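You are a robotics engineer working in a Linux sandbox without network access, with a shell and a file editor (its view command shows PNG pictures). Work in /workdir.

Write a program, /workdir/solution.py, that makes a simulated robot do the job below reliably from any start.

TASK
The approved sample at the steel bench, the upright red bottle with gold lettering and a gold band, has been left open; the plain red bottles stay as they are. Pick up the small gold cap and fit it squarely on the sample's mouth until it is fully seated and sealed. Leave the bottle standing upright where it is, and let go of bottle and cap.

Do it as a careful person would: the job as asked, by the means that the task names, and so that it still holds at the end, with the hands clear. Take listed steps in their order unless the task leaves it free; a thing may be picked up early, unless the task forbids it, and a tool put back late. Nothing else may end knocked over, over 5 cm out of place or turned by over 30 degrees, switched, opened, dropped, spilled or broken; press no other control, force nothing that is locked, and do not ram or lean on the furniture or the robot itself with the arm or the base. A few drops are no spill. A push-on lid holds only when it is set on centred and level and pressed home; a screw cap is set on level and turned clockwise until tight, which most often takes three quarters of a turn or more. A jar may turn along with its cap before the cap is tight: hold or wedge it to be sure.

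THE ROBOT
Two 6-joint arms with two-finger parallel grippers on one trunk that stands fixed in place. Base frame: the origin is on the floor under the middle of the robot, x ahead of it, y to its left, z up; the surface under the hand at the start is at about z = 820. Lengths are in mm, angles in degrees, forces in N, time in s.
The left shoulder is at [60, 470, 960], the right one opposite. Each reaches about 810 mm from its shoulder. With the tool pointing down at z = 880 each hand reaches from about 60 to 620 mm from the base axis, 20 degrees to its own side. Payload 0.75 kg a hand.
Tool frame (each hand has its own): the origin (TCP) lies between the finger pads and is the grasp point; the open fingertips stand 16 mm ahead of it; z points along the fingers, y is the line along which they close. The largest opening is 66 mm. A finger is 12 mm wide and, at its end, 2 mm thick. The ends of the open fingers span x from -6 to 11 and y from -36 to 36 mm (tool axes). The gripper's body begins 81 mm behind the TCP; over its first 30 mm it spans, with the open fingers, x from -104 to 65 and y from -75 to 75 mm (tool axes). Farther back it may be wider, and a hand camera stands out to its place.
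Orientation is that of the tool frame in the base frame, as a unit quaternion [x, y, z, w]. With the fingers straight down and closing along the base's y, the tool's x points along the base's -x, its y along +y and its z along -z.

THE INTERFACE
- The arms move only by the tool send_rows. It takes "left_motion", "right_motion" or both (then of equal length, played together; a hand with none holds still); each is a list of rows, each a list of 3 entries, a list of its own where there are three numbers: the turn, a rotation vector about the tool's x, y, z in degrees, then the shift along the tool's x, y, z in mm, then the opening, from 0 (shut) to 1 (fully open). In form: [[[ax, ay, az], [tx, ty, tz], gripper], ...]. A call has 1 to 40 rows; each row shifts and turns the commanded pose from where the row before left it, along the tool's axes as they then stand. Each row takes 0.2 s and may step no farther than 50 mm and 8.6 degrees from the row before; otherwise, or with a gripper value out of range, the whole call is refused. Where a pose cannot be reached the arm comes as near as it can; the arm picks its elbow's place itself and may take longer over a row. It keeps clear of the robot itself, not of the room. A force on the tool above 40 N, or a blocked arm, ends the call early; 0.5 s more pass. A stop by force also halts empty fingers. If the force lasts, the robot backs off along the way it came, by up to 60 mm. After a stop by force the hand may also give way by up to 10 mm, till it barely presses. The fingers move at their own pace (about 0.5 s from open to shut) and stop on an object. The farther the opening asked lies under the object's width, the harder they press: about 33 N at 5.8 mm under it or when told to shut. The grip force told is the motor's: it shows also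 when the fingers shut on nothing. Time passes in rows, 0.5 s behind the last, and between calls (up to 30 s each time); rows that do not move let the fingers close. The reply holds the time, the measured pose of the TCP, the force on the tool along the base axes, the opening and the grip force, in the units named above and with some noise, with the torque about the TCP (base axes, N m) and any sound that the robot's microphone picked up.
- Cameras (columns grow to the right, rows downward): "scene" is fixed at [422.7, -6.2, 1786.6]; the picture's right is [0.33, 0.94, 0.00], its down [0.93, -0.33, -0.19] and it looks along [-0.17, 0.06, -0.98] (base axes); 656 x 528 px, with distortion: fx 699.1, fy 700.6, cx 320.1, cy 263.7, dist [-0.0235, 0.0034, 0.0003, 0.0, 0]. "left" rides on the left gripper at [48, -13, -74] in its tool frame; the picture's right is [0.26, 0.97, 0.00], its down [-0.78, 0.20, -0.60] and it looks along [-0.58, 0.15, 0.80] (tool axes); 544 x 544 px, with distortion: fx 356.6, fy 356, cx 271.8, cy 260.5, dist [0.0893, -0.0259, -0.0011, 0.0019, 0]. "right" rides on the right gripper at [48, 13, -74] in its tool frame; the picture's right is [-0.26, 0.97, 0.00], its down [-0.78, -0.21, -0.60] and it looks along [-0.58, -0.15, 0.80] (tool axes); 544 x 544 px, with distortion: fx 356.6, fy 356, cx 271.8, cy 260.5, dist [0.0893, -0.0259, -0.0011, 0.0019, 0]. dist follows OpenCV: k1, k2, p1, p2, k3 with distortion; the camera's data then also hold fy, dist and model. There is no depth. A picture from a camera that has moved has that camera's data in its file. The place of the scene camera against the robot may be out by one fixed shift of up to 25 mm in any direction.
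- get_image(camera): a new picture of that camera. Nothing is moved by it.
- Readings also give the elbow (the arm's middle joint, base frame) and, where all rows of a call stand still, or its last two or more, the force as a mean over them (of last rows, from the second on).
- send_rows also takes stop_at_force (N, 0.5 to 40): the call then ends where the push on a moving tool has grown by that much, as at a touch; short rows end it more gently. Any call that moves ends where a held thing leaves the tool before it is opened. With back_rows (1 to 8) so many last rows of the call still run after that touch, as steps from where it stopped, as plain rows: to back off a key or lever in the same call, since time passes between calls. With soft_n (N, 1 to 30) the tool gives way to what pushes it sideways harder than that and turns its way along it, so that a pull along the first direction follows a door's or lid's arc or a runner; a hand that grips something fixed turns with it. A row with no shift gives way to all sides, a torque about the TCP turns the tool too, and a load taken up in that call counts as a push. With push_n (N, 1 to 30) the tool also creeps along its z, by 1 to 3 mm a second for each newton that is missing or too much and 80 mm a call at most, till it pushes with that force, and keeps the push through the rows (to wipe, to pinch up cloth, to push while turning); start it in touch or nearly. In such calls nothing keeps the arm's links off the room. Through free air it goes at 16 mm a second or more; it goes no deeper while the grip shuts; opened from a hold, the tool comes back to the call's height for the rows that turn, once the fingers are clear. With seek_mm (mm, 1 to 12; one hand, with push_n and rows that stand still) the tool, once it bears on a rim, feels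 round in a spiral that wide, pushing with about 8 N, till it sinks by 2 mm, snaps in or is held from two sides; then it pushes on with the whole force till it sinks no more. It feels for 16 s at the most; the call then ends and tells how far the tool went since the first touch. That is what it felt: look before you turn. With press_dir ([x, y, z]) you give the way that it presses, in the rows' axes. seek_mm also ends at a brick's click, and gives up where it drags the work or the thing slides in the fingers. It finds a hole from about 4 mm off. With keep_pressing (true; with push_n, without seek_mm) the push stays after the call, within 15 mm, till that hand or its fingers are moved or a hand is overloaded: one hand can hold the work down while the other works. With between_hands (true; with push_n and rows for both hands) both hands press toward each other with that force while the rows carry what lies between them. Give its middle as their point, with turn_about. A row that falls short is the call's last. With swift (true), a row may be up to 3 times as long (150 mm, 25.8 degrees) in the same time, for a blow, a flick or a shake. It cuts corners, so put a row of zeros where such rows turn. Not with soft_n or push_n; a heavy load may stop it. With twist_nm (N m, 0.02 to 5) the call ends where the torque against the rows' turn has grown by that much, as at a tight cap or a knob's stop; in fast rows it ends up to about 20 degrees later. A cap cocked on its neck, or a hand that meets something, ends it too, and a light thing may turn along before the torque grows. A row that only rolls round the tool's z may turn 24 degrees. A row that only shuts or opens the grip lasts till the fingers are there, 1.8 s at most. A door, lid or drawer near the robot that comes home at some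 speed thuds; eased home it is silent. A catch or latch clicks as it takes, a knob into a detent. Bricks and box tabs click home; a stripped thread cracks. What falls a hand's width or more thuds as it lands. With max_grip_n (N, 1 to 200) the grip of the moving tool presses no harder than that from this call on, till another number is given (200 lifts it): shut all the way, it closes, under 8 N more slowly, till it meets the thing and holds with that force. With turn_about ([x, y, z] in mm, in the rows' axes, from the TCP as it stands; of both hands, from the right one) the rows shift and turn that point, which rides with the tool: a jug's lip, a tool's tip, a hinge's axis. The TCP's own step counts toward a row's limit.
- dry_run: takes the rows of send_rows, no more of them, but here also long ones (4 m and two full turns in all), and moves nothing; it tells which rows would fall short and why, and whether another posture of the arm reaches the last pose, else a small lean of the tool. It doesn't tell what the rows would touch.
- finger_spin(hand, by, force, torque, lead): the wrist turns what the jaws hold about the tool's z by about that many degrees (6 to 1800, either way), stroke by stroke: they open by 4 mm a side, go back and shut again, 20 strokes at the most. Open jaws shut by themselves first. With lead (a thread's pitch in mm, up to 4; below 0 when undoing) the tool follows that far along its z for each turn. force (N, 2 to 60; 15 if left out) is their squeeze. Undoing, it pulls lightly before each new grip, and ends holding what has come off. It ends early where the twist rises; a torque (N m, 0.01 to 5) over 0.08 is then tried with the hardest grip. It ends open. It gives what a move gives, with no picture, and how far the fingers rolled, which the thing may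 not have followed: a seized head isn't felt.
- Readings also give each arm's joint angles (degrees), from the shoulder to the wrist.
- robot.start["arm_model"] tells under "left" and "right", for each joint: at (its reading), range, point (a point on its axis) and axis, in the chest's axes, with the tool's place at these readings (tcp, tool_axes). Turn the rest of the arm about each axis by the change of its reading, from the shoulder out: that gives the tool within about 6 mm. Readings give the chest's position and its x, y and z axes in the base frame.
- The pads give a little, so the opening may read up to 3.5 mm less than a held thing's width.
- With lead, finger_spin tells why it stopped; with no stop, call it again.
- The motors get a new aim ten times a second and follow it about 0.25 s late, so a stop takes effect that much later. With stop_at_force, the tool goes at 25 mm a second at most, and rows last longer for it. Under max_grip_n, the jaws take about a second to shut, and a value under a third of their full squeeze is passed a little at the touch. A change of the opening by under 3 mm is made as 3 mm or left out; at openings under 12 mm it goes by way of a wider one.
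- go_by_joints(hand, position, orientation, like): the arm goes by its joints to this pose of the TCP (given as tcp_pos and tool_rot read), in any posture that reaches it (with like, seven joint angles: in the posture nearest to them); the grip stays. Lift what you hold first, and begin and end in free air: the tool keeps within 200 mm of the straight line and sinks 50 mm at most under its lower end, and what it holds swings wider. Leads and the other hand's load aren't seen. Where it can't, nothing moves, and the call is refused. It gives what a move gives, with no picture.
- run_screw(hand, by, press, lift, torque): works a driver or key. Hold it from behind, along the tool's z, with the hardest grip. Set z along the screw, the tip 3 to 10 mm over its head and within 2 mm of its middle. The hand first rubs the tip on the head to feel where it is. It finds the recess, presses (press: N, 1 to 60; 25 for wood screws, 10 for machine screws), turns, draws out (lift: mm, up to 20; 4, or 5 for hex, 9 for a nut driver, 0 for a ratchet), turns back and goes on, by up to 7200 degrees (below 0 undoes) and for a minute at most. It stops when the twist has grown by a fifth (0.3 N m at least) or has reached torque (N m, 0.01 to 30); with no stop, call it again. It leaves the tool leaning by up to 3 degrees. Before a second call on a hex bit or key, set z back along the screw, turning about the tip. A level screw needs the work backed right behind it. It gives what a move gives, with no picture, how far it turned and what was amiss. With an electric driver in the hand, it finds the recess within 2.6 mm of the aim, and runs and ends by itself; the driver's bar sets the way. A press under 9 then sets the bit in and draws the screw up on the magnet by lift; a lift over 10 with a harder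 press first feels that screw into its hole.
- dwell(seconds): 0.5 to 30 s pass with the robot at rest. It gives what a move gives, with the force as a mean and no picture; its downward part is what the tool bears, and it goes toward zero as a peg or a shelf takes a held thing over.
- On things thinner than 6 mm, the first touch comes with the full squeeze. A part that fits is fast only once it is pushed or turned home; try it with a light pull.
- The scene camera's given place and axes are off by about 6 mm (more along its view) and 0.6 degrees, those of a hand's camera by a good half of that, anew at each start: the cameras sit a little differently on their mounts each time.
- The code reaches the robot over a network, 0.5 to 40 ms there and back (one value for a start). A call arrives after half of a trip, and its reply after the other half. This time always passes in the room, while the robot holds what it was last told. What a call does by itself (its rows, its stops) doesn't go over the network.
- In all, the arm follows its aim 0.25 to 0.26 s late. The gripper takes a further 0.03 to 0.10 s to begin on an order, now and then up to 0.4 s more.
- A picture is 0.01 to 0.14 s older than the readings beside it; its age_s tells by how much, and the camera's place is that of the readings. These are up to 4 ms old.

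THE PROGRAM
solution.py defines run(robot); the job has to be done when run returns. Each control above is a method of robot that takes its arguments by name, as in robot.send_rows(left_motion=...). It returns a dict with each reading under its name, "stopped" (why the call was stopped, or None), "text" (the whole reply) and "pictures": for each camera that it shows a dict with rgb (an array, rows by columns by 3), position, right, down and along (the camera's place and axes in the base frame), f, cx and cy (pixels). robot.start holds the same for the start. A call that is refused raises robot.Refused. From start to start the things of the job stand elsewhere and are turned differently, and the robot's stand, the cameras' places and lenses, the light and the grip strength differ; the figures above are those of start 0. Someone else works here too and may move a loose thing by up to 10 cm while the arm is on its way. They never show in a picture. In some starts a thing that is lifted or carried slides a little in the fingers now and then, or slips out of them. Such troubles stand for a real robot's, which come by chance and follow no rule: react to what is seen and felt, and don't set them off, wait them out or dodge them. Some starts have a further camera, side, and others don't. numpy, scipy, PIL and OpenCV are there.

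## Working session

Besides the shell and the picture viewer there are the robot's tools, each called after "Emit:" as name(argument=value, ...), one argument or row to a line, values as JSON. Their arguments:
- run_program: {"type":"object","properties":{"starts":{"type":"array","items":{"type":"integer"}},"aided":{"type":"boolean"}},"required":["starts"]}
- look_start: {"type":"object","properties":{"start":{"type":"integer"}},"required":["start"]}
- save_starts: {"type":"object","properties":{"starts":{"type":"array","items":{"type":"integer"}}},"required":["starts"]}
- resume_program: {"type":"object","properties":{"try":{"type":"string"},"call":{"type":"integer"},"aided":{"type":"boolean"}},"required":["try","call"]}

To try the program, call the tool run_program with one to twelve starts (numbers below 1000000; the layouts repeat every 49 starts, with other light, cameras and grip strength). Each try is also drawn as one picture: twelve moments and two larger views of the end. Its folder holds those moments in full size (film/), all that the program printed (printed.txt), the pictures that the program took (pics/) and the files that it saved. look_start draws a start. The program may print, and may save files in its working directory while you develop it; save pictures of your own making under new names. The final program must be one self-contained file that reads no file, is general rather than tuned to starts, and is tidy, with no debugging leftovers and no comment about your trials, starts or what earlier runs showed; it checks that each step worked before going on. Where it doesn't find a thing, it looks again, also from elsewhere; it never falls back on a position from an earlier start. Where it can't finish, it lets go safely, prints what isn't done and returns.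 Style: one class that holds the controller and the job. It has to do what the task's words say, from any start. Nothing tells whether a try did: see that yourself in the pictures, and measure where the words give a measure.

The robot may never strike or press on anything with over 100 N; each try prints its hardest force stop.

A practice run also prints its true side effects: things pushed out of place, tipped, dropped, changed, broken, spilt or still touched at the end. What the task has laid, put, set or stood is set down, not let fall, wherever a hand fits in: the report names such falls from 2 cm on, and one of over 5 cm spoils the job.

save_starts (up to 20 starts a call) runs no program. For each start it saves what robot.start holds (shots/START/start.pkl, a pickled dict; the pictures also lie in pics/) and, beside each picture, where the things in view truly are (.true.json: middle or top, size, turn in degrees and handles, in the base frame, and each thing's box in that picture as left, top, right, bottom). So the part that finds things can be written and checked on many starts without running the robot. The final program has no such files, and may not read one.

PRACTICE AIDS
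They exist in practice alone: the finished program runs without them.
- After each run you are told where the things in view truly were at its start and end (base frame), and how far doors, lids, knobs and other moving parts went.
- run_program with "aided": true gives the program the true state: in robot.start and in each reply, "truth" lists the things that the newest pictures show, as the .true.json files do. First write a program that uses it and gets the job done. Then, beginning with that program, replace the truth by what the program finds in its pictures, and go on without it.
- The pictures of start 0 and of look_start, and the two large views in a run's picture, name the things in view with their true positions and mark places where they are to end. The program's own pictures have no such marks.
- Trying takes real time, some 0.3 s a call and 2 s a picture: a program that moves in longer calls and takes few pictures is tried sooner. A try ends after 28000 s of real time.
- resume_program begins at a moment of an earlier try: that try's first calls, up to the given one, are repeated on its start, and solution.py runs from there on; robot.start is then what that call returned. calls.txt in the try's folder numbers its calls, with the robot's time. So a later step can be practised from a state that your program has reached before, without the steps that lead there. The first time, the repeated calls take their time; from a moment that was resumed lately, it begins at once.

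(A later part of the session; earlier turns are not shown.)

```bash
cd /workdir; wc -l dev/main.py; sed -n 1,520p dev/main.py
```

```text
1017 dev/main.py
"""Fit the gold cap on the open sample bottle and press it home.

The arms are soft and read some millimetres off, so every fine step is steered
by sight: outlines of cap and bottle are fitted in the hand cameras, and only
their places relative to each other are trusted. One hand carries the cap while
the other watches from the side. Lengths are in mm, angles in degrees.
"""
from itertools import product
from types import SimpleNamespace

import cv2
import numpy as np
from scipy.interpolate import CubicSpline
from scipy.spatial.transform import Rotation

HANDS = ("left", "right")
OTHER = {"left": "right", "right": "left"}
AHEAD, ASIDE, UP = np.eye(3)
TCP = np.zeros(3)

# The things of the job.
BENCH_HEIGHT = 820.0
CAP_RADIUS, CAP_HEIGHT = 18.5, 27.0
BOTTLE_RADIUS, BOTTLE_HEIGHT = 48.5, 208.0
SEAT_DEPTH = 22.5
BOTTLE_FOOT = (-206.0, 38.2)  # height from the mouth, radius
BOTTLE_SHOULDER = [(-74.5, 47.9), (-62.5, 48.6), (-52.5, 48.0), (-43.0, 45.3),
                   (-34.9, 36.7), (-29.3, 26.8), (-24.5, 17.6)]
NECK_BORE = [(-19.4, 8.68), (-0.69, 9.2), (-0.24, 9.73), (0.0, 10.9)]
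NECK_WALL = [(0.0, 10.9), (-0.38, 12.95), (-1.6, 13.23), (-3.42, 13.0), (-4.74, 13.11),
             (-6.38, 13.61), (-6.9, 13.85), (-8.32, 13.29), (-10.87, 12.55), (-13.16, 12.62),
             (-15.6, 14.37), (-18.97, 14.88), (-20.22, 13.65)]

# The arms. A posture is azimuth, shoulder, elbow and the wrist's rotation vector.
PLAY = np.array([0.12, 1.05, 0.45, 0.25, 0.25, 0.2])  # half of friction's dead band
SAG = np.array([0.0, -1.2, -0.35, 0.0, -0.2, 0.0])  # the middle of that band
STIFFNESS = np.array([185e3, 185e3, 145e3, 60e3, 60e3, 60e3])  # N mm per radian
EASY_REACH, FULL_REACH = 515.0, 540.0  # from shoulder to wrist
LEANS = (40, 55)  # of a hand that holds the cap
TRAVEL_HEIGHT = BENCH_HEIGHT + 290
FINGERTIP = np.array([7.0, 0.0, 16.0])
FINGER = [(-6, 0, 16), (11, 0, 16), (-6, 3, 16), (11, 3, 16),
          (-18, 0, -55), (35, 0, -55), (-18, 20, -55), (35, 20, -55)]
HAND_CORNERS = np.array([(x, side * y, z) for side in (-1, 1) for x, y, z in [
    (0, 36, 16), (30, 80, -95), (-30, 80, -95), (-104, 30, -95), (65, 35, -85)]])
AMPLE_ROOM = 35.0

GRIP_HEIGHT = 23.0  # of the TCP over the cap's rim
HOVER = 16.0  # of the cap's rim over the mouth
MOST_STEPS, MOST_PRESSES = 10, 3


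def unit(vector):
    return vector / (np.linalg.norm(vector, axis=-1, keepdims=True) + 1e-12)


def flat(vector):
    return vector * np.array([1.0, 1.0, 0.0])


def length(vector):
    return float(np.linalg.norm(vector))


def ramp(value, low, high):
    return np.clip((value - low) / (high - low), 0, 1)


def turn(vector):
    return Rotation.from_rotvec(vector, degrees=True).as_matrix()


def turn_vector(matrix):
    return Rotation.from_matrix(matrix).as_rotvec(degrees=True)


def swing(start, end):
    """The shortest turn from one direction to another."""
    axis = np.cross(start, end) + 1e-9 * ASIDE
    return turn(unit(axis) * np.degrees(np.arctan2(length(axis), start @ end)))


def bearing(vector):
    return np.degrees(np.arctan2(vector[1], vector[0]))


def leaning(azimuth, lean):
    """Tool axes with the fingers raised from straight down toward an azimuth."""
    return turn(UP * azimuth) @ turn(ASIDE * (180 - lean))


def ring(height, radius, angles):
    return np.stack(np.broadcast_arrays(radius * np.cos(angles), radius * np.sin(angles), height), -1)


def lathe(profile):
    angles = np.linspace(0, 2 * np.pi, 96, endpoint=False)
    return np.vstack([ring(height, radius, angles) for height, radius in profile])


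def rounded(profile):
    way = np.r_[0, np.cumsum(np.linalg.norm(np.diff(profile, axis=0), axis=1))]
    return CubicSpline(way, profile, bc_type="natural")(np.linspace(0, way[-1], 25))


def silhouette(eye, cloud):
    """The closed line of those points that bound a convex thing for an eye."""
    local = (cloud - eye) @ swing(UP, unit(cloud.mean(0) - eye))
    seen = local[:, :2] / np.maximum(local[:, 2:], 10)
    order = cv2.convexHull(seen.astype(np.float32), returnPoints=False)[:, 0]
    return cloud[np.r_[order, order[0]]]


def cap_edges(eye):
    """The cap's edges for an eye in its frame, each with whether it is outline."""
    away = max(length(eye[:2]), CAP_RADIUS + 0.1)
    half = np.arccos(CAP_RADIUS / away)
    near = np.radians(bearing(eye)) + np.linspace(-half, half, 25)
    far = np.radians(bearing(eye)) + np.linspace(half, 2 * np.pi - half, 35)
    edges = [(ring((0, CAP_HEIGHT), CAP_RADIUS, angle), True) for angle in near[[0, -1]]]
    for height, facing in ((0, -1), (CAP_HEIGHT, 1)):
        face_shown = facing * (eye[2] - height) / away
        edges.append((ring(height, CAP_RADIUS, near), face_shown < -0.02))
        if face_shown > 0.08:
            edges.append((ring(height, CAP_RADIUS, far), True))
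    return edges


def bottle_edges(eye):
    return [(silhouette(eye, lathe([BOTTLE_FOOT, *rounded(BOTTLE_SHOULDER)])), True)]


# Solids of revolution. The cap's origin is the middle of its rim, the bottle's
# that of its mouth.
CAP = SimpleNamespace(colour="gold", edges=cap_edges, foot=0.0, middle=CAP_HEIGHT / 2,
                      areas=(250, 3500))
BOTTLE = SimpleNamespace(colour="red", edges=bottle_edges, foot=-BOTTLE_HEIGHT - 10,
                         middle=-100.0, areas=(3000, 24000))


def disc(size):
    return cv2.getStructuringElement(cv2.MORPH_ELLIPSE, (size, size))


def make_view(picture):
    """A picture with its camera and soft maps of what is gold and what is red."""
    rgb = cv2.GaussianBlur(np.asarray(picture["rgb"], np.float32), (0, 0), 0.7)
    log = np.log(cv2.GaussianBlur(rgb, (0, 0), 0.8) + 8)
    redness, yellowness = log[..., 0] - log[..., 1], log[..., 1] - log[..., 2]
    grey = ((rgb[..., 1] > 50) & (rgb.max(2) < 235)
            & (abs(redness) < 0.3) & (abs(yellowness) < 0.3))
    if grey.any():
        redness = redness - np.median(redness[grey])
        yellowness = yellowness - np.median(yellowness[grey])
    axes = np.array([picture["right"], picture["down"], picture["along"]], float).T
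    return SimpleNamespace(
        rgb=rgb,
        gold=(ramp(yellowness, 0.1, 0.35) * ramp(0.85 * yellowness - redness, 0, 0.1)
              * ramp(redness, -0.06, 0.03)),
        red=ramp(redness - np.maximum(yellowness, 0), 0.15, 0.45),
        fingers=np.zeros(rgb.shape[:2], np.float32),
        origin=np.array(picture["position"], float),
        axes=Rotation.from_matrix(axes).as_matrix(),
        lens=np.array([[picture["f"], 0, picture["cx"]],
                       [0, picture.get("fy", picture["f"]), picture["cy"]], [0, 0, 1.0]]),
        dist=np.array(picture.get("dist", np.zeros(5)), float))


def project(view, points):
    local = (points - view.origin) @ view.axes
    x, y = np.moveaxis(np.clip(local[..., :2] / np.maximum(local[..., 2:], 1), -1.4, 1.4), -1, 0)
    k1, k2, p1, p2, k3 = view.dist
    square = x * x + y * y
    gain = 1 + square * (k1 + square * (k2 + square * k3))
    bent = np.stack([x * gain + 2 * p1 * x * y + p2 * (square + 2 * x * x),
                     y * gain + 2 * p2 * x * y + p1 * (square + 2 * y * y)], -1)
    return bent * np.diag(view.lens)[:2] + view.lens[:2, 2]


def in_picture(view, pixels, margin=2):
    size = np.array(view.rgb.shape[1::-1])
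    return np.all((pixels >= margin) & (pixels < size - margin), -1)


def sample(image, pixels):
    grid = pixels.reshape(len(pixels), -1, 2).astype(np.float32)
    values = cv2.remap(image, grid, None, cv2.INTER_LINEAR, borderMode=cv2.BORDER_REPLICATE)
    return values.reshape(pixels.shape[:-1] + image.shape[2:])


def stations(view, line, spacing):
    """Points every few pixels along a line, with its normals in the picture."""
    local = (line - view.origin) @ view.axes
    seen = np.c_[local[:, :2], np.ones(len(line))] / np.maximum(local[:, 2:], 10)
    way = np.r_[0, np.cumsum(np.linalg.norm(np.diff(seen[:, :2], axis=0), axis=1))]
    way *= view.lens[0, 0]

    def at(marks):
        x, y, nearness = (np.interp(marks, way, column) for column in seen.T)
        return view.origin + (np.c_[x, y, np.ones(len(x))] / nearness[:, None]) @ view.axes.T

    marks = np.arange(spacing, way[-1] - 0.7 * spacing, spacing)
    marks = marks[in_picture(view, project(view, at(marks)))]
    tangents = unit(project(view, at(marks + 1)) - project(view, at(marks - 1)))
    return at(marks), np.c_[tangents[:, 1], -tangents[:, 0]]


def contour(view, solid, origin, axis):
    """Points on a solid's visible edges, their normals, and which are outline."""
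    axes = swing(UP, axis)
    eye = (view.origin - origin) @ axes
    spacing = np.clip(0.08 * abs(solid.middle) * view.lens[0, 0] / length(eye), 1.5, 4)
    parts = []
    for line, outline in solid.edges(eye):
        points, normals = stations(view, origin + line @ axes.T, spacing)
        parts.append((points, normals, np.full(len(points), outline)))
    points, normals, outer = (np.concatenate(part) for part in zip(*parts))
    outward = project(view, points) - project(view, origin + solid.middle * axis)
    normals *= np.sign((outward * normals).sum(1, keepdims=True))
    if len(points) and length(eye) > 125:
        free = sample(view.fingers, project(view, points)) < 0.5
        points, normals, outer = points[free], normals[free], outer[free]
    return points, normals, outer


def edge_choices(view, colour, pixels, normals, outer, reach):
    """Offsets of the edges across a contour, and how well each suits the solid."""
    offsets = np.arange(-reach - 5, reach + 5.1, 0.5)
    across = pixels[:, None] + offsets[:, None] * normals[:, None]
    tangents = np.c_[-normals[:, 1], normals[:, 0]]
    strips = across[:, :, None] + np.array([[-1.5], [0], [1.5]]) * tangents[:, None, None]
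    shades = sample(view.rgb, strips).mean(2)
    tint = cv2.blur(sample(colour, strips).mean(2), (9, 1))
    slope = np.linalg.norm(shades[:, 2:] - shades[:, :-2], axis=2)
    before, here, after = slope[:, 8:-10], slope[:, 9:-9], slope[:, 10:-8]
    within, beyond = tint[:, 4:-16], tint[:, 16:-4]
    suits = np.where(outer[:, None], ramp(within - beyond, -0.02, 0.5) * (1.15 - beyond),
                     tint[:, 10:-10])
    contrast = (here / (cv2.blur(shades.mean(2), (9, 1))[:, 10:-10] + 60)) ** 2
    peak = (here >= before) & (here > after) & in_picture(view, across[:, 10:-10], 1)
    shift = 0.25 * (before - after) / np.minimum(before - 2 * here + after, -1e-6)
    return offsets[10:-10] + shift * peak, peak * suits * contrast / (contrast + 0.01)


def rough_place(view, solid, origin, axis, radius):
    """The place near a guess where the solid's outline best encloses its colour."""
    points, normals, outer = contour(view, solid, origin, axis)
    if outer.sum() < 12:
        return origin
    every = max(1, outer.sum() // 50)
    points, normals = points[outer][::every], normals[outer][::every]
    colour = getattr(view, solid.colour)
    axes = swing(UP, unit(points.mean(0) - view.origin))
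    best = np.zeros(3)
    for span, depth, count in ((radius, radius, 25), (radius / 6, radius / 3, 7)):
        side = np.linspace(-span, span, count)
        grid = np.stack(np.meshgrid(side, side, np.linspace(-depth, depth, 7)), -1)
        shifts = best + grid.reshape(-1, 3) @ axes.T
        pixels = project(view, points + shifts[:, None])
        step = sum(sample(colour, pixels - gap * normals) - sample(colour, pixels + gap * normals)
                   for gap in (2, 6))
        best = shifts[(step * in_picture(view, pixels)).sum(1).argmax()]
    return origin + best


def fit(view, solid, guess, upright, radius, sway=3.0):
    """Fit a solid to the picture's edges, from a guess of its origin and axis.

    The result holds origin, axis, their covariance and the share of the
    contour that edges support.
    """
    origin, axis = rough_place(view, solid, guess, upright, radius), upright
    prior = np.diag(np.r_[[radius] * 3, [np.radians(sway)] * 3, 0.4] ** -2.0)
    for reach in (12, 6, 3):
        points, normals, outer = contour(view, solid, origin, axis)
        if len(points) < 25:
            return SimpleNamespace(origin=guess, axis=upright, support=0.0, evidence=0.0)
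        pixels = project(view, points)
        offsets, weights = edge_choices(
            view, getattr(view, solid.colour), pixels, normals, outer, reach)
        by_shift = np.stack([((project(view, points + 0.1 * way) - pixels) * normals).sum(1) * 10
                             for way in np.eye(3)], 1)
        by_tilt = np.cross(points - origin, by_shift) @ (np.eye(3) - np.outer(axis, axis))
        effect = np.c_[by_shift, by_tilt, outer]
        strayed = np.r_[origin - guess, np.cross(upright, axis), 0]
        change = np.zeros(7)
        for width in np.geomspace(reach / 2, max(reach / 7, 0.8), 10):
            shares = weights * np.exp(-0.5 * ((offsets - (effect @ change)[:, None]) / width) ** 2)
            shares /= shares.sum(1, keepdims=True) + 0.06
            trust = max(width, 1.5) ** -2
            system = trust * (effect.T * shares.sum(1)) @ effect + prior
            change = np.linalg.solve(
                system, trust * effect.T @ (shares * offsets).sum(1) - prior @ strayed)
        origin, axis = origin + change[:3], unit(axis + np.cross(change[3:6], axis))
    return SimpleNamespace(origin=origin, axis=axis, support=shares.sum(1).mean(),
                           evidence=shares.sum(), spread=np.linalg.inv(system)[:6, :6])


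def neck_lines(view, mouth, axis, spacing):
    """Points where the sight grazes the glass neck, with their normals in the picture."""
    axes = swing(UP, axis)
    eye = (view.origin - mouth) @ axes
    parts = []
    for profile, side in product((np.array(NECK_BORE), np.array(NECK_WALL)), (-1, 1)):
        rise, flare = np.diff(profile, axis=0).T
        cosines = (profile[1:, 1] + flare / rise * (eye[2] - profile[1:, 0])) / length(eye[:2])
        angles = np.radians(bearing(eye)) + side * np.arccos(cosines.clip(-1, 1))
        knots = np.c_[np.repeat(profile, 2, axis=0)[1:-1], np.repeat(angles, 2)]
        line = ring(*np.linspace(knots[:-1], knots[1:], 8, axis=1).reshape(-1, 3).T)
        parts.append(stations(view, mouth + line @ axes.T, spacing))
    return [np.concatenate(part) for part in zip(*parts)]


def fit_neck(view, mouth, axis, cap):
    """Fit the glass neck, which shows only as dark lines, in the view past the cap.

    The result holds origin, axis, and how far they stand out against the next best.
    """
    grey = cv2.GaussianBlur(np.log(view.rgb.mean(2) + 20), (0, 0), 1.0)
    bends = np.dstack([cv2.Sobel(grey, -1, *order) for order in ((2, 0), (1, 1), (0, 2))])
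    bends /= np.sqrt(cv2.GaussianBlur(bends ** 2 @ (1, 2, 1), (0, 0), 2.5))[..., None] + 0.012
    hidden = np.pad(np.zeros_like(grey[2:, 2:]), 1, constant_values=1)
    outline = project(view, contour(view, CAP, cap.origin, cap.axis)[0])
    cv2.fillConvexPoly(hidden, cv2.convexHull(outline.astype(np.int32)), 1)
    bends[cv2.dilate(hidden, disc(9)) > 0] = 0
    sight = unit(mouth - view.origin)
    side = unit(np.cross(UP, sight))
    shifts, tilts = [side, np.cross(sight, side), sight], [side, np.cross(side, UP)]
    wide = np.array(list(product(np.arange(-12, 12.1, 0.4), np.arange(-5, 5.1, 0.5),
                                 (-3, 0, 3), (0,), (-2.5, 0, 2.5))))
    close = np.array(list(product((0, -1, 1), repeat=5))) * (0.2, 0.3, 1.2, 1.5, 1.0)
    for trials in [wide] + [close * scale for scale in np.geomspace(1, 0.15, 10)]:
        points, normals = neck_lines(view, mouth, axis, 8 if trials is wide else 3)
        middle, turns = mouth - 10 * axis, turn(trials[:, 3:] @ tilts)
        middles = middle + trials[:, :3] @ shifts
        pixels = project(view, middles[:, None] + (points - middle) @ turns.transpose(0, 2, 1))
        x, y = normals.T
        scores = (sample(bends, pixels) * np.c_[x * x, 2 * x * y, y * y]).sum((1, 2))
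        best = scores.argmax()
        axis = turns[best] @ axis
        mouth = middles[best] + 10 * axis
        if trials is wide:
            rivals = np.linalg.norm((wide - wide[best])[:, :2] / (1.5, 2.5), axis=1) > 1
            lead = scores[best] / (scores[rivals].max() + 1e-6)
    return SimpleNamespace(origin=mouth, axis=axis, lead=lead)


def patches(view, solid):
    """Rough origins for the patches that could be this solid on the bench."""
    mask = (getattr(view, solid.colour) > 0.5).astype(np.uint8)
    mask = cv2.morphologyEx(mask, cv2.MORPH_OPEN, np.ones((5, 5), np.uint8))
    _, _, stats, centres = cv2.connectedComponentsWithStats(mask)
    places = []
    for area, centre in zip(stats[1:, cv2.CC_STAT_AREA], centres[1:]):
        seen = cv2.undistortPoints(centre.reshape(1, 1, 2), view.lens, view.dist)
        ray = view.axes @ np.r_[seen.ravel(), 1]
        if ray[2] < -0.1:
            depth = (BENCH_HEIGHT + solid.middle - solid.foot - view.origin[2]) / ray[2]
            size = area * (depth / view.lens[0, 0]) ** 2 / length(ray)
            if depth > 0 and solid.areas[0] < size < solid.areas[1]:
                places.append(view.origin + depth * ray - solid.middle * UP)
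    return places


def lettering(view, bottle):
    """The share of a bottle's near side that bears gold marks."""
    angles = np.radians(bearing(view.origin - bottle.origin) + np.linspace(-65, 65, 60))
    wall = np.array([ring(height, np.interp(height, (-208, -70), (38, 48)), angles)
                     for height in np.arange(-195, -70, 1.5)])
    pixels = project(view, bottle.origin + wall @ swing(UP, bottle.axis).T)
    shades = np.log(sample(view.rgb, pixels) + 8)
    yellowness = shades[..., 1] - shades[..., 2]
    return np.mean(yellowness > np.percentile(yellowness, 35) + 0.25)


def bare_places(view, cap):
    """Places on the bench round a standing cap that are well away from any edge or thing."""
    steps = np.arange(-240, 241, 2.0)
    offsets = np.stack(np.meshgrid(steps, steps, 0), -1)[:, :, 0]
    pixels = project(view, cap + offsets)
    grey = cv2.medianBlur(np.log(view.rgb.mean(2) + 20), 5)
    edges = cv2.morphologyEx(grey, cv2.MORPH_GRADIENT, disc(5)) + view.fingers
    away = np.linalg.norm(offsets, axis=2)
    smooth = (sample(edges, pixels) < 0.16) & in_picture(view, pixels) | (away < 30)
    room = 2 * cv2.distanceTransform(smooth.astype(np.uint8), cv2.DIST_L2, 5)
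    _, regions = cv2.connectedComponents((room > 10).astype(np.uint8))
    bare = (room > CAP_RADIUS + 25) & (regions == regions[away == 0])
    return cap + offsets[::6, ::6][bare[::6, ::6]]


class CapFitter:
    """Controller for the two soft arms, and the job that they do."""

    def __init__(self, robot):
        self.robot = robot
        self.reading = robot.start
        self.fixed_cameras = [name for name in robot.start["pictures"] if name not in HANDS]
        self.arms = {hand: self.describe_arm(hand) for hand in HANDS}
        self.mouth = None  # of the sample, as last seen
        self.plain_bottles = []
        self.carrier = None  # the hand that holds the cap
        self.held = None  # the cap's rim and axis in that hand's tool frame
        self.taken_from = None  # the cap's place and the tool's axes at the grasp
        self.capped = False  # the cap is on the neck
        self.square = False  # it is seen all the way down and straight
        self.snapped = False  # it was heard to snap home
        self.presses = 0

    # ------------------------------------------------------------------ arms

    def describe_arm(self, hand):
        start = self.robot.start
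        model = start["arm_model"][hand]
        shoulder, elbow, wrist = np.array(model["point"])[[1, 3, 5]]
        position, axes = self.pose(hand)
        camera = start["pictures"][hand]
        return SimpleNamespace(
            shoulder=start["chest position"] + shoulder @ np.array(start["chest axes"]),
            upper=length(elbow - shoulder), fore=length(wrist - elbow),
            hand=length(model["tcp"] - wrist),
            eye=(camera["position"] - position) @ axes, sight=camera["along"] @ axes,
            play=PLAY.copy(), sag=SAG.copy(), opening=1.0, aim=None, sinking=False)

    def pose(self, hand):
        return (np.array(self.reading[hand + "_tcp_pos"], float),
                Rotation.from_quat(self.reading[hand + "_tool_rot"]).as_matrix())

    def where(self, hand, point):
        position, axes = self.pose(hand)
        return position + axes @ point

    def posture(self, hand):
        return self.inverse(hand, *self.pose(hand))

    def to_wrist(self, hand, position, axes):
        arm = self.arms[hand]
        return position - arm.hand * axes[:, 2] - arm.shoulder

    def forward(self, hand, posture):
        arm = self.arms[hand]
        upper = turn(UP * posture[0]) @ turn(ASIDE * posture[1])
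        fore = upper @ turn(ASIDE * posture[2])
        axes = fore @ turn(posture[3:]) @ leaning(0, 90)
        return (arm.shoulder + arm.upper * upper[:, 0] + arm.fore * fore[:, 0]
                + arm.hand * axes[:, 2]), axes

    def inverse(self, hand, position, axes):
        arm = self.arms[hand]
        wrist = self.to_wrist(hand, position, axes)
        cosine = (wrist @ wrist - arm.upper ** 2 - arm.fore ** 2) / (2 * arm.upper * arm.fore)
        bend = np.arccos(np.clip(cosine, -0.99, 0.99))
        rise = (np.arctan2(wrist[2], length(wrist[:2]))
                + np.arctan2(arm.fore * np.sin(bend), arm.upper + arm.fore * np.cos(bend)))
        shoulder, elbow = np.degrees([-rise, bend])
        fore = turn(UP * bearing(wrist)) @ turn(ASIDE * (shoulder + elbow))
        return np.r_[bearing(wrist), shoulder, elbow,
                     turn_vector(fore.T @ axes @ leaning(0, 90).T)]

    def levers(self, hand, point):
        """How far a point of the tool goes for a degree of each joint."""
        posture = self.posture(hand)
        poses = [self.forward(hand, posture + step) for step in 0.01 * np.eye(6)]
        moved = np.array([position + axes @ point for position, axes in poses])
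        return (moved - self.where(hand, point)).T / 0.01

    def outward(self, hand, place, lean, skew=0.0):
        return leaning(bearing(place - self.arms[hand].shoulder) + skew, lean)

    def stretch(self, hand, place, lean, skew=0.0):
        return length(self.to_wrist(hand, place, self.outward(hand, place, lean, skew)))

    def easy_lean(self, hand, place, least=LEANS[0], skew=0.0):
        """The smallest lean that lets the arm work at a place with a bent elbow."""
        return next((lean for lean in range(least, LEANS[1], 2)
                     if self.stretch(hand, place, lean, skew) < EASY_REACH), LEANS[1])

    # ---------------------------------------------------------------- motion

    def send(self, hand, aim, pace):
        """Take the commanded pose to that of a posture, straight where that can be.

        Rows cannot take the wrist through its stretched position, and they need
        a known pose to start from; in those cases the arm goes by its joints.
        """
        arm = self.arms[hand]
        arm.sinking = False
        pitches = self.posture(hand)[4], aim[4]
        if arm.aim is not None and (min(pitches) > 10 or max(pitches) < -10):
            start, axes = self.forward(hand, arm.aim)
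            end, end_axes = self.forward(hand, aim)
            shift, twist = (end - start) @ axes, turn_vector(axes.T @ end_axes)
            count = int(np.clip(np.ceil(max(length(shift) / pace, length(twist) / 6)), 1, 38))
            arm.aim = aim
            self.play(hand, [(twist / count, shift @ turn(twist * row / count) / count)
                             for row in range(count)])
            if arm.aim is not None:
                return
        if abs(aim[5]) < 4:
            aim = np.r_[aim[:5], np.clip(aim[5], -0.3 * abs(aim[4]), 0.3 * abs(aim[4]))]
        position, axes = self.forward(hand, aim)
        reply = self.robot.go_by_joints(
            hand=hand, position=position.tolist(),
            orientation=Rotation.from_matrix(axes).as_quat().tolist(),
            like=[*self.reading[hand + "_joint angles"][:4], 0, float(aim[4]), 0])
        arm.aim = aim
        self.take_in(hand, reply)

    def play(self, hand, steps):
        """Play steps of turn and shift, and let the arm come to rest."""
        rows = [[twist.tolist(), shift.tolist(), self.arms[hand].opening]
                for twist, shift in steps + [np.zeros((2, 3))] * 2]
        self.take_in(hand, self.robot.send_rows(**{hand + "_motion": rows}))

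    def take_in(self, hand, reply):
        self.reading = reply
        if reply["stopped"]:
            for name, arm in self.arms.items():
                arm.aim, arm.sinking = self.posture(name), False
        elif "out of reach" in reply["text"]:
            self.arms[hand].aim = None
```

```bash
cd /workdir; sed -n 520,1100p dev/main.py
```

```text
            self.arms[hand].aim = None
        if any(line.startswith("heard") and "snap" in line for line in reply["text"].splitlines()):
            self.snapped = True
        if self.carrier and reply[self.carrier + "_gripper_width"] < CAP_HEIGHT - 5:
            self.carrier = None
            raise RuntimeError("the cap slipped out of the fingers")

    def set_opening(self, hand, opening):
        self.arms[hand].opening = opening
        self.play(hand, [])

    def drive(self, hand, change, pace=30.0, free=True):
        """Turn the joints by so much, aiming beyond friction's dead band.

        Joints that are to stand still are aimed at the band's middle. Moves in
        free air also teach where the band lies.
        """
        arm = self.arms[hand]
        before, way = self.posture(hand), np.sign(change)
        self.send(hand, before + change + arm.sag + way * arm.play, pace)
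        if free and not self.reading["stopped"]:
            went = self.posture(hand) - before
            moved = abs(went) > 0.3 * PLAY
            way = np.where(moved, np.sign(went), way)
            error = arm.aim - before - went - arm.sag - way * arm.play
            error *= moved | (error * way > 0)
            arm.sag += 0.45 * error
            arm.play = np.clip(arm.play + 0.25 * way * error, 0.6 * PLAY, 1.5 * PLAY)

    def move(self, hand, place, axes, point=TCP, tolerance=20.0, pace=30.0):
        """Bring a point of the tool to a place, with the tool turned as given."""
        goal = self.inverse(hand, place - axes @ point, axes)
        self.drive(hand, goal - self.posture(hand), pace)
        for _ in range(1 if self.reading["stopped"] else 4):
            error = place - self.where(hand, point)
            change = goal - self.posture(hand)
            change[abs(change) < 1 + tolerance / 10] = 0
            if length(error) < tolerance and not change[3:].any():
                return
            if length(error) < 25:
                levers = self.levers(hand, point)
                change[:3] = np.linalg.solve(levers[:, :3], error - levers[:, 3:] @ change[3:])
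            self.drive(hand, change, min(pace, 15))
        if length(place - self.where(hand, point)) > tolerance + 15:
            raise RuntimeError(f"the {hand} arm does not get where it is sent")

    def shift(self, hand, vector):
        position, axes = self.forward(hand, self.arms[hand].aim)
        self.send(hand, self.inverse(hand, position + vector, axes), pace=4)

    def lower(self, hand, point, place, tolerance=3.0):
        """Sink a point of the tool to a place in small steps; tell if it met something.

        While all joints keep turning one way, their friction does not show, and
        each step can mend the sideways error.
        """
        position, axes = self.pose(hand)
        change = self.inverse(hand, position - UP, axes) - self.posture(hand)
        if not self.arms[hand].sinking:
            self.drive(hand, change * (0, 1, 1, 0, 1, 0), pace=8, free=False)
        unmet, snapped = 0.0, self.snapped
        for _ in range(24):
            before = self.where(hand, point)
            error = place - before
            step = np.clip(-error[2], 0, 3)
            if unmet > 6.5 or self.snapped != snapped or step < 1 and length(flat(error)) < tolerance:
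                break
            self.shift(hand, 0.7 * flat(error) - step * UP)
            sunk = (before - self.where(hand, point))[2]
            unmet = 0.0 if sunk > 0.6 * step else unmet + step - sunk
        self.arms[hand].sinking = True
        return unmet > 6.5

    def load(self, hand):
        """The upward push on the tool that the shoulder's torque stands for."""
        lever = self.pose(hand)[0] - self.arms[hand].shoulder
        torque = (np.cross(lever, self.reading[hand + "_force"])
                  + 1000 * np.array(self.reading[hand + "_ft_torque"]))
        return torque @ np.cross(lever, UP) / length(flat(lever)) ** 2

    def rise(self, hand):
        """Go up to travel height, drawing back as far as the elbow needs."""
        position, axes = self.pose(hand)
        if position[2] < TRAVEL_HEIGHT - 20:
            self.move(hand, self.overhead(hand, position, axes), axes)

    def overhead(self, hand, position, axes):
        place = flat(position) + UP * max(position[2], TRAVEL_HEIGHT)
        back = unit(flat(self.arms[hand].shoulder - place))
        for _ in range(25):
            if length(self.to_wrist(hand, place, axes)) > EASY_REACH:
                place += 10 * back
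        return place

    def travel(self, hand, position, axes):
        """Go to a pose by a way that leads over the bottles."""
        if length(flat(position - self.pose(hand)[0])) > 60:
            self.rise(hand)
            if position[2] < TRAVEL_HEIGHT - 30:
                self.move(hand, self.overhead(hand, position, axes), axes)
        self.move(hand, position, axes)

    def rest(self, hand):
        shoulder = self.arms[hand].shoulder
        azimuth = -50 * np.sign(shoulder[1])
        position = flat(shoulder) + turn(UP * azimuth) @ (270 * AHEAD) + UP * (TRAVEL_HEIGHT + 30)
        if length(position - self.pose(hand)[0]) > 25:
            self.travel(hand, position, leaning(azimuth, 10))

    # ----------------------------------------------------------------- sight

    def look(self, camera):
        view = make_view(self.robot.get_image(camera=camera)["pictures"][camera])
        if camera in HANDS:
            position, axes = self.pose(camera)
            half = self.reading[camera + "_gripper_width"] / 2
            for side in (-1, 1):
                corners = position + ((FINGER + half * ASIDE) * (1, side, 1)) @ axes.T
                local = (corners - view.origin) @ view.axes @ view.lens.T
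                pixels = local[:, :2] / np.maximum(local[:, 2:], 10)
                cv2.fillConvexPoly(view.fingers, cv2.convexHull(pixels.astype(np.int32)), 1)
            dark = (view.rgb.max(2) < 110) & (view.gold + view.red < 0.5)
            near = cv2.dilate(view.fingers, np.ones((31, 31), np.uint8))
            view.fingers = cv2.dilate(near * dark, np.ones((9, 9), np.uint8))
        return view

    def vantage(self, hand, target, distance, lean, skew=0.0):
        """The pose from which a hand's camera looks at a target."""
        arm = self.arms[hand]
        position = target
        for _ in range(4):
            axes = self.outward(hand, position, lean, skew)
            position = target - axes @ (arm.eye + distance * arm.sight)
        return position, axes

    def watch(self, hand, mouth):
        """Post a hand where it sees a whole bottle and leaves room for the other."""
        for step in range(8):
            position, axes = self.vantage(hand, mouth - 25 * UP, 255 + 20 * step, 22 + 2 * step)
            if length(self.to_wrist(hand, position, axes)) < EASY_REACH + 10:
                break
        if length(position - self.pose(hand)[0]) > 20:
            self.travel(hand, position, axes)

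    def within_reach(self, place):
        return place[0] > 150 and any(
            self.stretch(hand, place, 55) < FULL_REACH for hand in HANDS)

    def nearest_hand(self, place):
        return min(HANDS, key=lambda hand: length(place - self.arms[hand].shoulder))

    def sightings(self, solid):
        """Places where a solid may stand: by the fixed cameras, then by the hands."""
        for camera in self.fixed_cameras:
            yield [place for place in patches(self.look(camera), solid) if self.within_reach(place)]
        for azimuth in (50, 20, -10):
            for hand in HANDS:
                self.rest(OTHER[hand])
                shoulder = self.arms[hand].shoulder
                heading = -azimuth * np.sign(shoulder[1])
                position = flat(shoulder) + turn(UP * heading) @ (270 * AHEAD)
                self.travel(hand, position + UP * (TRAVEL_HEIGHT + 30), leaning(heading, 5))
                yield [place for place in patches(self.look(hand), solid) if self.within_reach(place)]

    @staticmethod
    def locate(view, solid, guess, radius):
        """Fit an upright solid near a guess, or wherever nearby it has been put."""
        others = sorted(patches(view, solid), key=lambda place: length(place - guess))
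        for place in [guess] + [place for place in others if length(place - guess) < 160]:
            found = fit(view, solid, place, UP, radius)
            if found.support > 0.45:
                return found
            radius = 30
        return None

    def ask_watcher(self, cap):
        """The mouth and axis of the bottle for the carrying hand, by what the other one sees."""
        view = self.look(OTHER[self.carrier])
        bottle = self.locate(view, BOTTLE, self.mouth, 30)
        if bottle is None or length(bottle.origin - self.mouth) > 45:
            raise RuntimeError("the sample is not where it was")
        far_cap = fit(view, CAP, cap.origin, cap.axis, 35, 5)
        if far_cap.support < 0.3:
            raise RuntimeError("the watching hand does not see the cap")
        frame = swing(far_cap.axis, cap.axis)
        return SimpleNamespace(origin=cap.origin + frame @ (bottle.origin - far_cap.origin),
                               axis=frame @ bottle.axis, looks=0)

    def sight_mouth(self, known):
        """Improve on what is known of the mouth by a close look at the neck."""
        view = self.look(self.carrier)
        cap = self.see_held_cap(view)
        if not (known and known.looks):
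            known = self.ask_watcher(cap)
        if length(flat(cap.origin - known.origin)) > 18:
            return known
        neck = fit_neck(view, known.origin, known.axis, cap)
        if neck.lead < 1.25:
            return known
        share = 0.6 if known.looks and length(neck.origin - known.origin) < 2.5 else 1.0
        return SimpleNamespace(origin=known.origin + share * (neck.origin - known.origin),
                               axis=unit((known.looks + 1) * known.axis + neck.axis),
                               looks=known.looks + 1)

    def see_held_cap(self, view):
        position, axes = self.pose(self.carrier)
        cap = SimpleNamespace(origin=position + axes @ self.held.rim, axis=axes @ self.held.axis)
        for pivots, radius in (((0, -9, 9, -18, 18), 6), ((0, -5, 5), 2)):
            grip = cap.origin + GRIP_HEIGHT * cap.axis
            trials = [turn(pivot * axes[:, 1]) @ cap.axis for pivot in pivots]
            cap = max((fit(view, CAP, grip - GRIP_HEIGHT * axis, axis, radius, 6) for axis in trials),
                      key=lambda found: found.support * found.evidence)
        if cap.support < 0.35:
            raise RuntimeError("the cap is not seen in the fingers")
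        self.held = SimpleNamespace(rim=(cap.origin - position) @ axes, axis=cap.axis @ axes)
        return cap

    # ------------------------------------------------------------------- job

    def find_sample(self):
        """Tell the sample from the plain bottles by its gold marks."""
        for places in self.sightings(BOTTLE):
            for place in sorted(places, key=lambda place: length(flat(place))):
                for hand in reversed(HANDS):
                    if self.stretch(hand, place, 55) > FULL_REACH + 90:
                        continue
                    self.watch(hand, place)
                    view = self.look(hand)
                    bottle = self.locate(view, BOTTLE, place, 40)
                    if bottle and lettering(view, bottle) > 0.02:
                        self.plain_bottles = [spot for spot in places if spot is not place]
                        self.inspect(view, bottle)
                        return
                    self.rest(hand)
        raise RuntimeError("the sample bottle is not found")

    def inspect(self, view, bottle):
        """Note where the sample stands, and whether and how it wears the cap."""
        seat = bottle.origin - SEAT_DEPTH * bottle.axis
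        cap = max((fit(view, CAP, seat, bottle.axis, radius, 6) for radius in (4, 15)),
                  key=lambda found: found.support)
        askew = np.degrees(length(cap.axis - bottle.axis))
        aside = length(np.cross(cap.origin - seat, unit(seat - view.origin)))
        self.mouth = bottle.origin
        self.capped = cap.support > 0.45 and length(cap.origin - seat) < 25
        self.square = self.capped and aside < 3 and askew < 5

    def clearance(self, hand, position, axes):
        """Room between the bottles and the hand and forearm, on the way in to a pose."""
        back = np.cross(UP, axes[:, 1])
        wrist = self.to_wrist(hand, position, axes)
        forearm = self.arms[hand].shoulder + wrist - np.outer((0, 60, 120), unit(wrist))
        parts = np.vstack([position + HAND_CORNERS @ axes.T, forearm])
        girths = np.r_[np.zeros(len(HAND_CORNERS)), [40] * 3]
        parts = parts + np.outer(range(0, 130, 30), back)[:, None]
        return min((np.linalg.norm(flat(parts - bottle), axis=2) - girths).min()
                   for bottle in [self.mouth, *self.plain_bottles]) - BOTTLE_RADIUS

    def way_in(self, hand, place):
        """Lean and skew with which a hand best takes the cap at a place, and how awkwardly."""
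        grip, ways = place + GRIP_HEIGHT * UP, []
        least = self.easy_lean(hand, self.mouth + GRIP_HEIGHT * UP) if self.serves(hand) else LEANS[0]
        for skew in sorted(range(-50, 51, 10), key=abs):
            lean = self.easy_lean(hand, grip, least, skew)
            room = min(self.clearance(hand, grip, self.outward(hand, grip, lean, skew)),
                       AMPLE_ROOM + EASY_REACH - self.stretch(hand, grip, lean, skew))
            cost = 4 * max(AMPLE_ROOM - room, 0) + 2 * (lean - LEANS[0]) + abs(skew)
            ways.append(SimpleNamespace(lean=lean, skew=skew, cost=cost))
            if room >= AMPLE_ROOM:
                break
        return min(ways, key=lambda way: way.cost)

    def serves(self, hand):
        return self.stretch(hand, self.mouth + GRIP_HEIGHT * UP, 55) < FULL_REACH

    def approach(self, hand, cap, axes, heights):
        """Come up to the standing cap by two stages, looking at each; give it as last seen."""
        back = np.cross(UP, axes[:, 1])
        for distance, height in zip((55, 18), heights):
            self.move(hand, cap.origin + distance * back + (GRIP_HEIGHT + height) * UP, axes,
                      tolerance=6, pace=15)
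            before, cap = cap, self.locate(self.look(hand), CAP, cap.origin, distance / 3)
            if cap is None or length(cap.origin - before.origin) > 35:
                raise RuntimeError("the cap is not where it was")
        return cap

    def spot_cap(self, hand, place):
        """Look closely for the cap near a place on the bench."""
        self.rest(OTHER[hand])
        self.travel(hand, *self.vantage(hand, place, 250, 22, self.way_in(hand, place).skew))
        return self.locate(self.look(hand), CAP, place, 40)

    def pick(self, hand, cap):
        way = self.way_in(hand, cap.origin)
        axes = self.outward(hand, cap.origin, way.lean, way.skew)
        cap = self.approach(hand, cap, axes, (35, 12))
        self.move(hand, cap.origin + GRIP_HEIGHT * UP, axes, tolerance=2.5, pace=5)
        self.set_opening(hand, 0.0)
        if not -8 < self.reading[hand + "_gripper_width"] - 2 * CAP_RADIUS < 2.5:
            raise RuntimeError("the fingers missed the cap")
        position, axes = self.pose(hand)
        self.carrier, self.taken_from, self.snapped = hand, (cap.origin, axes), False
        self.held = SimpleNamespace(rim=(cap.origin - position) @ axes * (1, 0, 1), axis=UP @ axes)

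    def fetch_cap(self):
        """Find the cap and get it into a hand that reaches the sample's mouth."""
        for places in self.sightings(CAP):
            for place in sorted(places, key=lambda place: length(flat(place - self.mouth))):
                if length(flat(place - self.mouth)) < BOTTLE_RADIUS + CAP_RADIUS:
                    continue
                hand = min(HANDS, key=lambda hand: self.way_in(hand, place).cost
                           + (0 if self.serves(hand) else 45))
                cap = self.spot_cap(hand, place)
                if cap and not self.serves(hand):
                    hand, cap = OTHER[hand], self.hand_over(hand, cap.origin)
                if cap:
                    self.pick(hand, cap)
                    return
                self.rest(hand)
        raise RuntimeError("the gold cap is not found")

    def hand_over(self, giver, place):
        """Shift the cap to bare bench that suits the other hand; give it as that hand sees it."""
        taker = OTHER[giver]

        def cost(spot):
            return self.way_in(taker, spot).cost + 0.6 * length(spot - place)

        wish = min(place + lathe([(0, 50), (0, 90), (0, 130)])[::6], key=cost)
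        self.travel(giver, *self.vantage(giver, wish, 380, 5))
        view = self.look(giver)
        cap = self.locate(view, CAP, place, 30)
        spots = bare_places(view, cap.origin) if cap else []
        if not len(spots):
            raise RuntimeError("no bare bench is seen beside the cap")
        step = min(spots - cap.origin, key=lambda step: cost(place + step))
        cap = self.spot_cap(giver, place)
        if cap is None or length(cap.origin - place) > 15:
            raise RuntimeError("the cap is not where it was")
        self.pick(giver, cap)
        place, axes = self.taken_from
        shoulder = self.arms[giver].shoulder
        self.move(giver, place + 35 * UP, axes, self.held.rim)
        axes = turn(UP * (bearing(place + step - shoulder) - bearing(place - shoulder))) @ axes
        self.set_down(place + step, axes)
        return self.spot_cap(taker, place + step)

    def set_down(self, spot, axes):
        hand = self.carrier
        self.move(hand, spot + 20 * UP, axes, self.held.rim, tolerance=5, pace=15)
        if not self.lower(hand, self.held.rim, spot - 30 * UP):
            raise RuntimeError("the bench is not felt under the cap")
        self.let_go(hand)

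    def let_go(self, hand):
        """Take the load off the arm, open the fingers and lift them off."""
        self.drive(hand, np.zeros(6), pace=10, free=False)
        self.carrier = None
        self.set_opening(hand, 1.0)
        position, axes = self.pose(hand)
        self.move(hand, position + 35 * UP, axes, pace=8)

    def stand_clear(self):
        """Put a cap that is still carried back where it stood, and park both hands open."""
        if self.carrier and not self.capped:
            place, axes = self.taken_from
            self.rest(OTHER[self.carrier])
            self.travel(self.carrier, place + 80 * UP, axes)
            self.set_down(place, axes)
        for hand in HANDS:
            if self.arms[hand].opening < 1:
                self.let_go(hand)
        for hand in HANDS:
            self.rest(hand)

    def levelled(self, up):
        """Axes of the carrying hand that bring the cap's axis into a direction."""
        axes = self.pose(self.carrier)[1]
        if not LEANS[0] - 12 < np.degrees(np.arccos(-self.held.axis[2])) < LEANS[1] + 8:
            raise RuntimeError("the cap has tipped in the fingers")
        return swing(axes @ self.held.axis, up) @ axes

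    def centre(self, hand):
        """Bring the cap level and a finger's width over the mouth; give the mouth."""
        mouth = None
        for allowed_tilt in np.radians(np.linspace(1.2, 4, 8)):
            mouth = self.sight_mouth(mouth)
            place = mouth.origin + HOVER * mouth.axis
            tilt = length(self.pose(hand)[1] @ self.held.axis - mouth.axis)
            off = length(self.where(hand, self.held.rim) - place)
            if mouth.looks and tilt < allowed_tilt and off < 5:
                return mouth
            self.move(hand, place, self.levelled(mouth.axis), self.held.rim, tolerance=3, pace=8)
        raise RuntimeError("the cap is not seen at rest over the mouth")

    def dip(self, hand, bias):
        """Lower the cap onto the mouth, and lift it again unless it goes over the neck."""
        mouth = self.centre(hand)
        self.lower(hand, self.held.rim, mouth.origin + bias + 9 * UP, tolerance=1.5)
        place = self.sight_mouth(mouth).origin + bias
        self.lower(hand, self.held.rim, place + 3 * UP, tolerance=0.6)
        self.lower(hand, self.held.rim, place - (SEAT_DEPTH + 8) * UP)
        cap = self.see_held_cap(self.look(hand))
        depth = (place - cap.origin)[2]
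        cocked = CAP_RADIUS * length(cap.axis - mouth.axis)
        self.capped = self.snapped or cocked + 3.5 < depth < SEAT_DEPTH + 5
        if not self.capped:
            self.move(hand, place + HOVER * UP, self.pose(hand)[1], self.held.rim, 4, pace=4)

    def set_on(self):
        """Carry the cap to the sample and push it down the neck as far as the grip can."""
        hand = self.carrier
        self.rise(hand)
        self.see_held_cap(self.look(hand))
        axes = self.levelled(UP)
        back = unit(flat(self.arms[hand].shoulder - self.mouth))
        axes = turn(UP * (bearing(back) - bearing(np.cross(UP, axes[:, 1])))) @ axes
        self.move(hand, self.mouth + 30 * UP + 65 * back, axes, self.held.rim, tolerance=8)
        self.watch(OTHER[hand], self.mouth)
        for bias in (0, 0, 1, -1, 0, 0):
            self.dip(hand, bias * back)
            if self.capped:
                self.bear_down(hand, self.held.rim, 12)
                self.let_go(hand)
                return
        raise RuntimeError("the cap does not go over the neck")

    def bear_down(self, hand, point, most):
        """Press straight down with growing force till the cap snaps home."""
        arm = self.arms[hand]
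        posture = self.posture(hand)
        give = np.degrees(np.degrees(-self.levers(hand, point)[2]) / STIFFNESS)
        aim = posture + arm.sag + np.eye(6)[1] * arm.play
        for force in np.arange(3, most + 1, 3):
            if self.snapped or self.load(hand) > 36:
                break
            aim += 0.7 * (posture - self.posture(hand)) * (1, 0, 1, 1, 1, 1)
            self.send(hand, aim + force * give, pace=4)
            if self.reading["stopped"]:
                break

    def press_on_top(self):
        """Press the cap that sits on the neck home with the shut fingertips."""
        hand = self.nearest_hand(self.mouth)
        self.rest(OTHER[hand])
        self.watch(hand, self.mouth)
        cap = self.locate(self.look(hand), CAP, self.mouth - SEAT_DEPTH * UP, 35)
        if cap is None:
            raise RuntimeError("the cap is not seen on the neck")
        axes = self.outward(hand, cap.origin, self.easy_lean(hand, self.mouth + GRIP_HEIGHT * UP))
        cap = self.approach(hand, cap, axes, (40, 35))
        top = cap.origin + CAP_HEIGHT * cap.axis
        self.set_opening(hand, 0.0)
        self.move(hand, top + 10 * UP, axes, FINGERTIP, tolerance=4, pace=5)
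        self.lower(hand, FINGERTIP, top - SEAT_DEPTH * UP)
        self.presses += 1
        self.bear_down(hand, FINGERTIP, 36)
        self.drive(hand, np.zeros(6), pace=10, free=False)
        self.move(hand, top + 20 * UP, axes, FINGERTIP, tolerance=6, pace=8)
        self.set_opening(hand, 1.0)

    def advance(self):
        """See how things stand and do the next step; tell whether none is left."""
        self.stand_clear()
        self.find_sample()
        if not self.capped:
            self.fetch_cap()
            self.set_on()
        elif self.square and self.snapped or self.presses == MOST_PRESSES:
            return True
        else:
            self.press_on_top()
        return False

    def attempt(self, step):
        try:
            return step()
        except (RuntimeError, self.robot.Refused) as trouble:
            print("Setback:", trouble)
            return False

    def do_job(self):
        for _ in range(MOST_STEPS):
            if self.attempt(self.advance):
                break
        self.attempt(self.stand_clear)
        if not self.capped:
            print("Not done: the cap is not on the sample.")
        elif not self.square:
            print("Not done: the cap is on the sample, but not seen to sit squarely.")
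        elif not self.snapped:
            print("Not done: the cap is on the sample, but was not heard to snap home.")
        else:
            print("Done: the cap is seated on the sample.")


def run(robot):
    CapFitter(robot).do_job()
```

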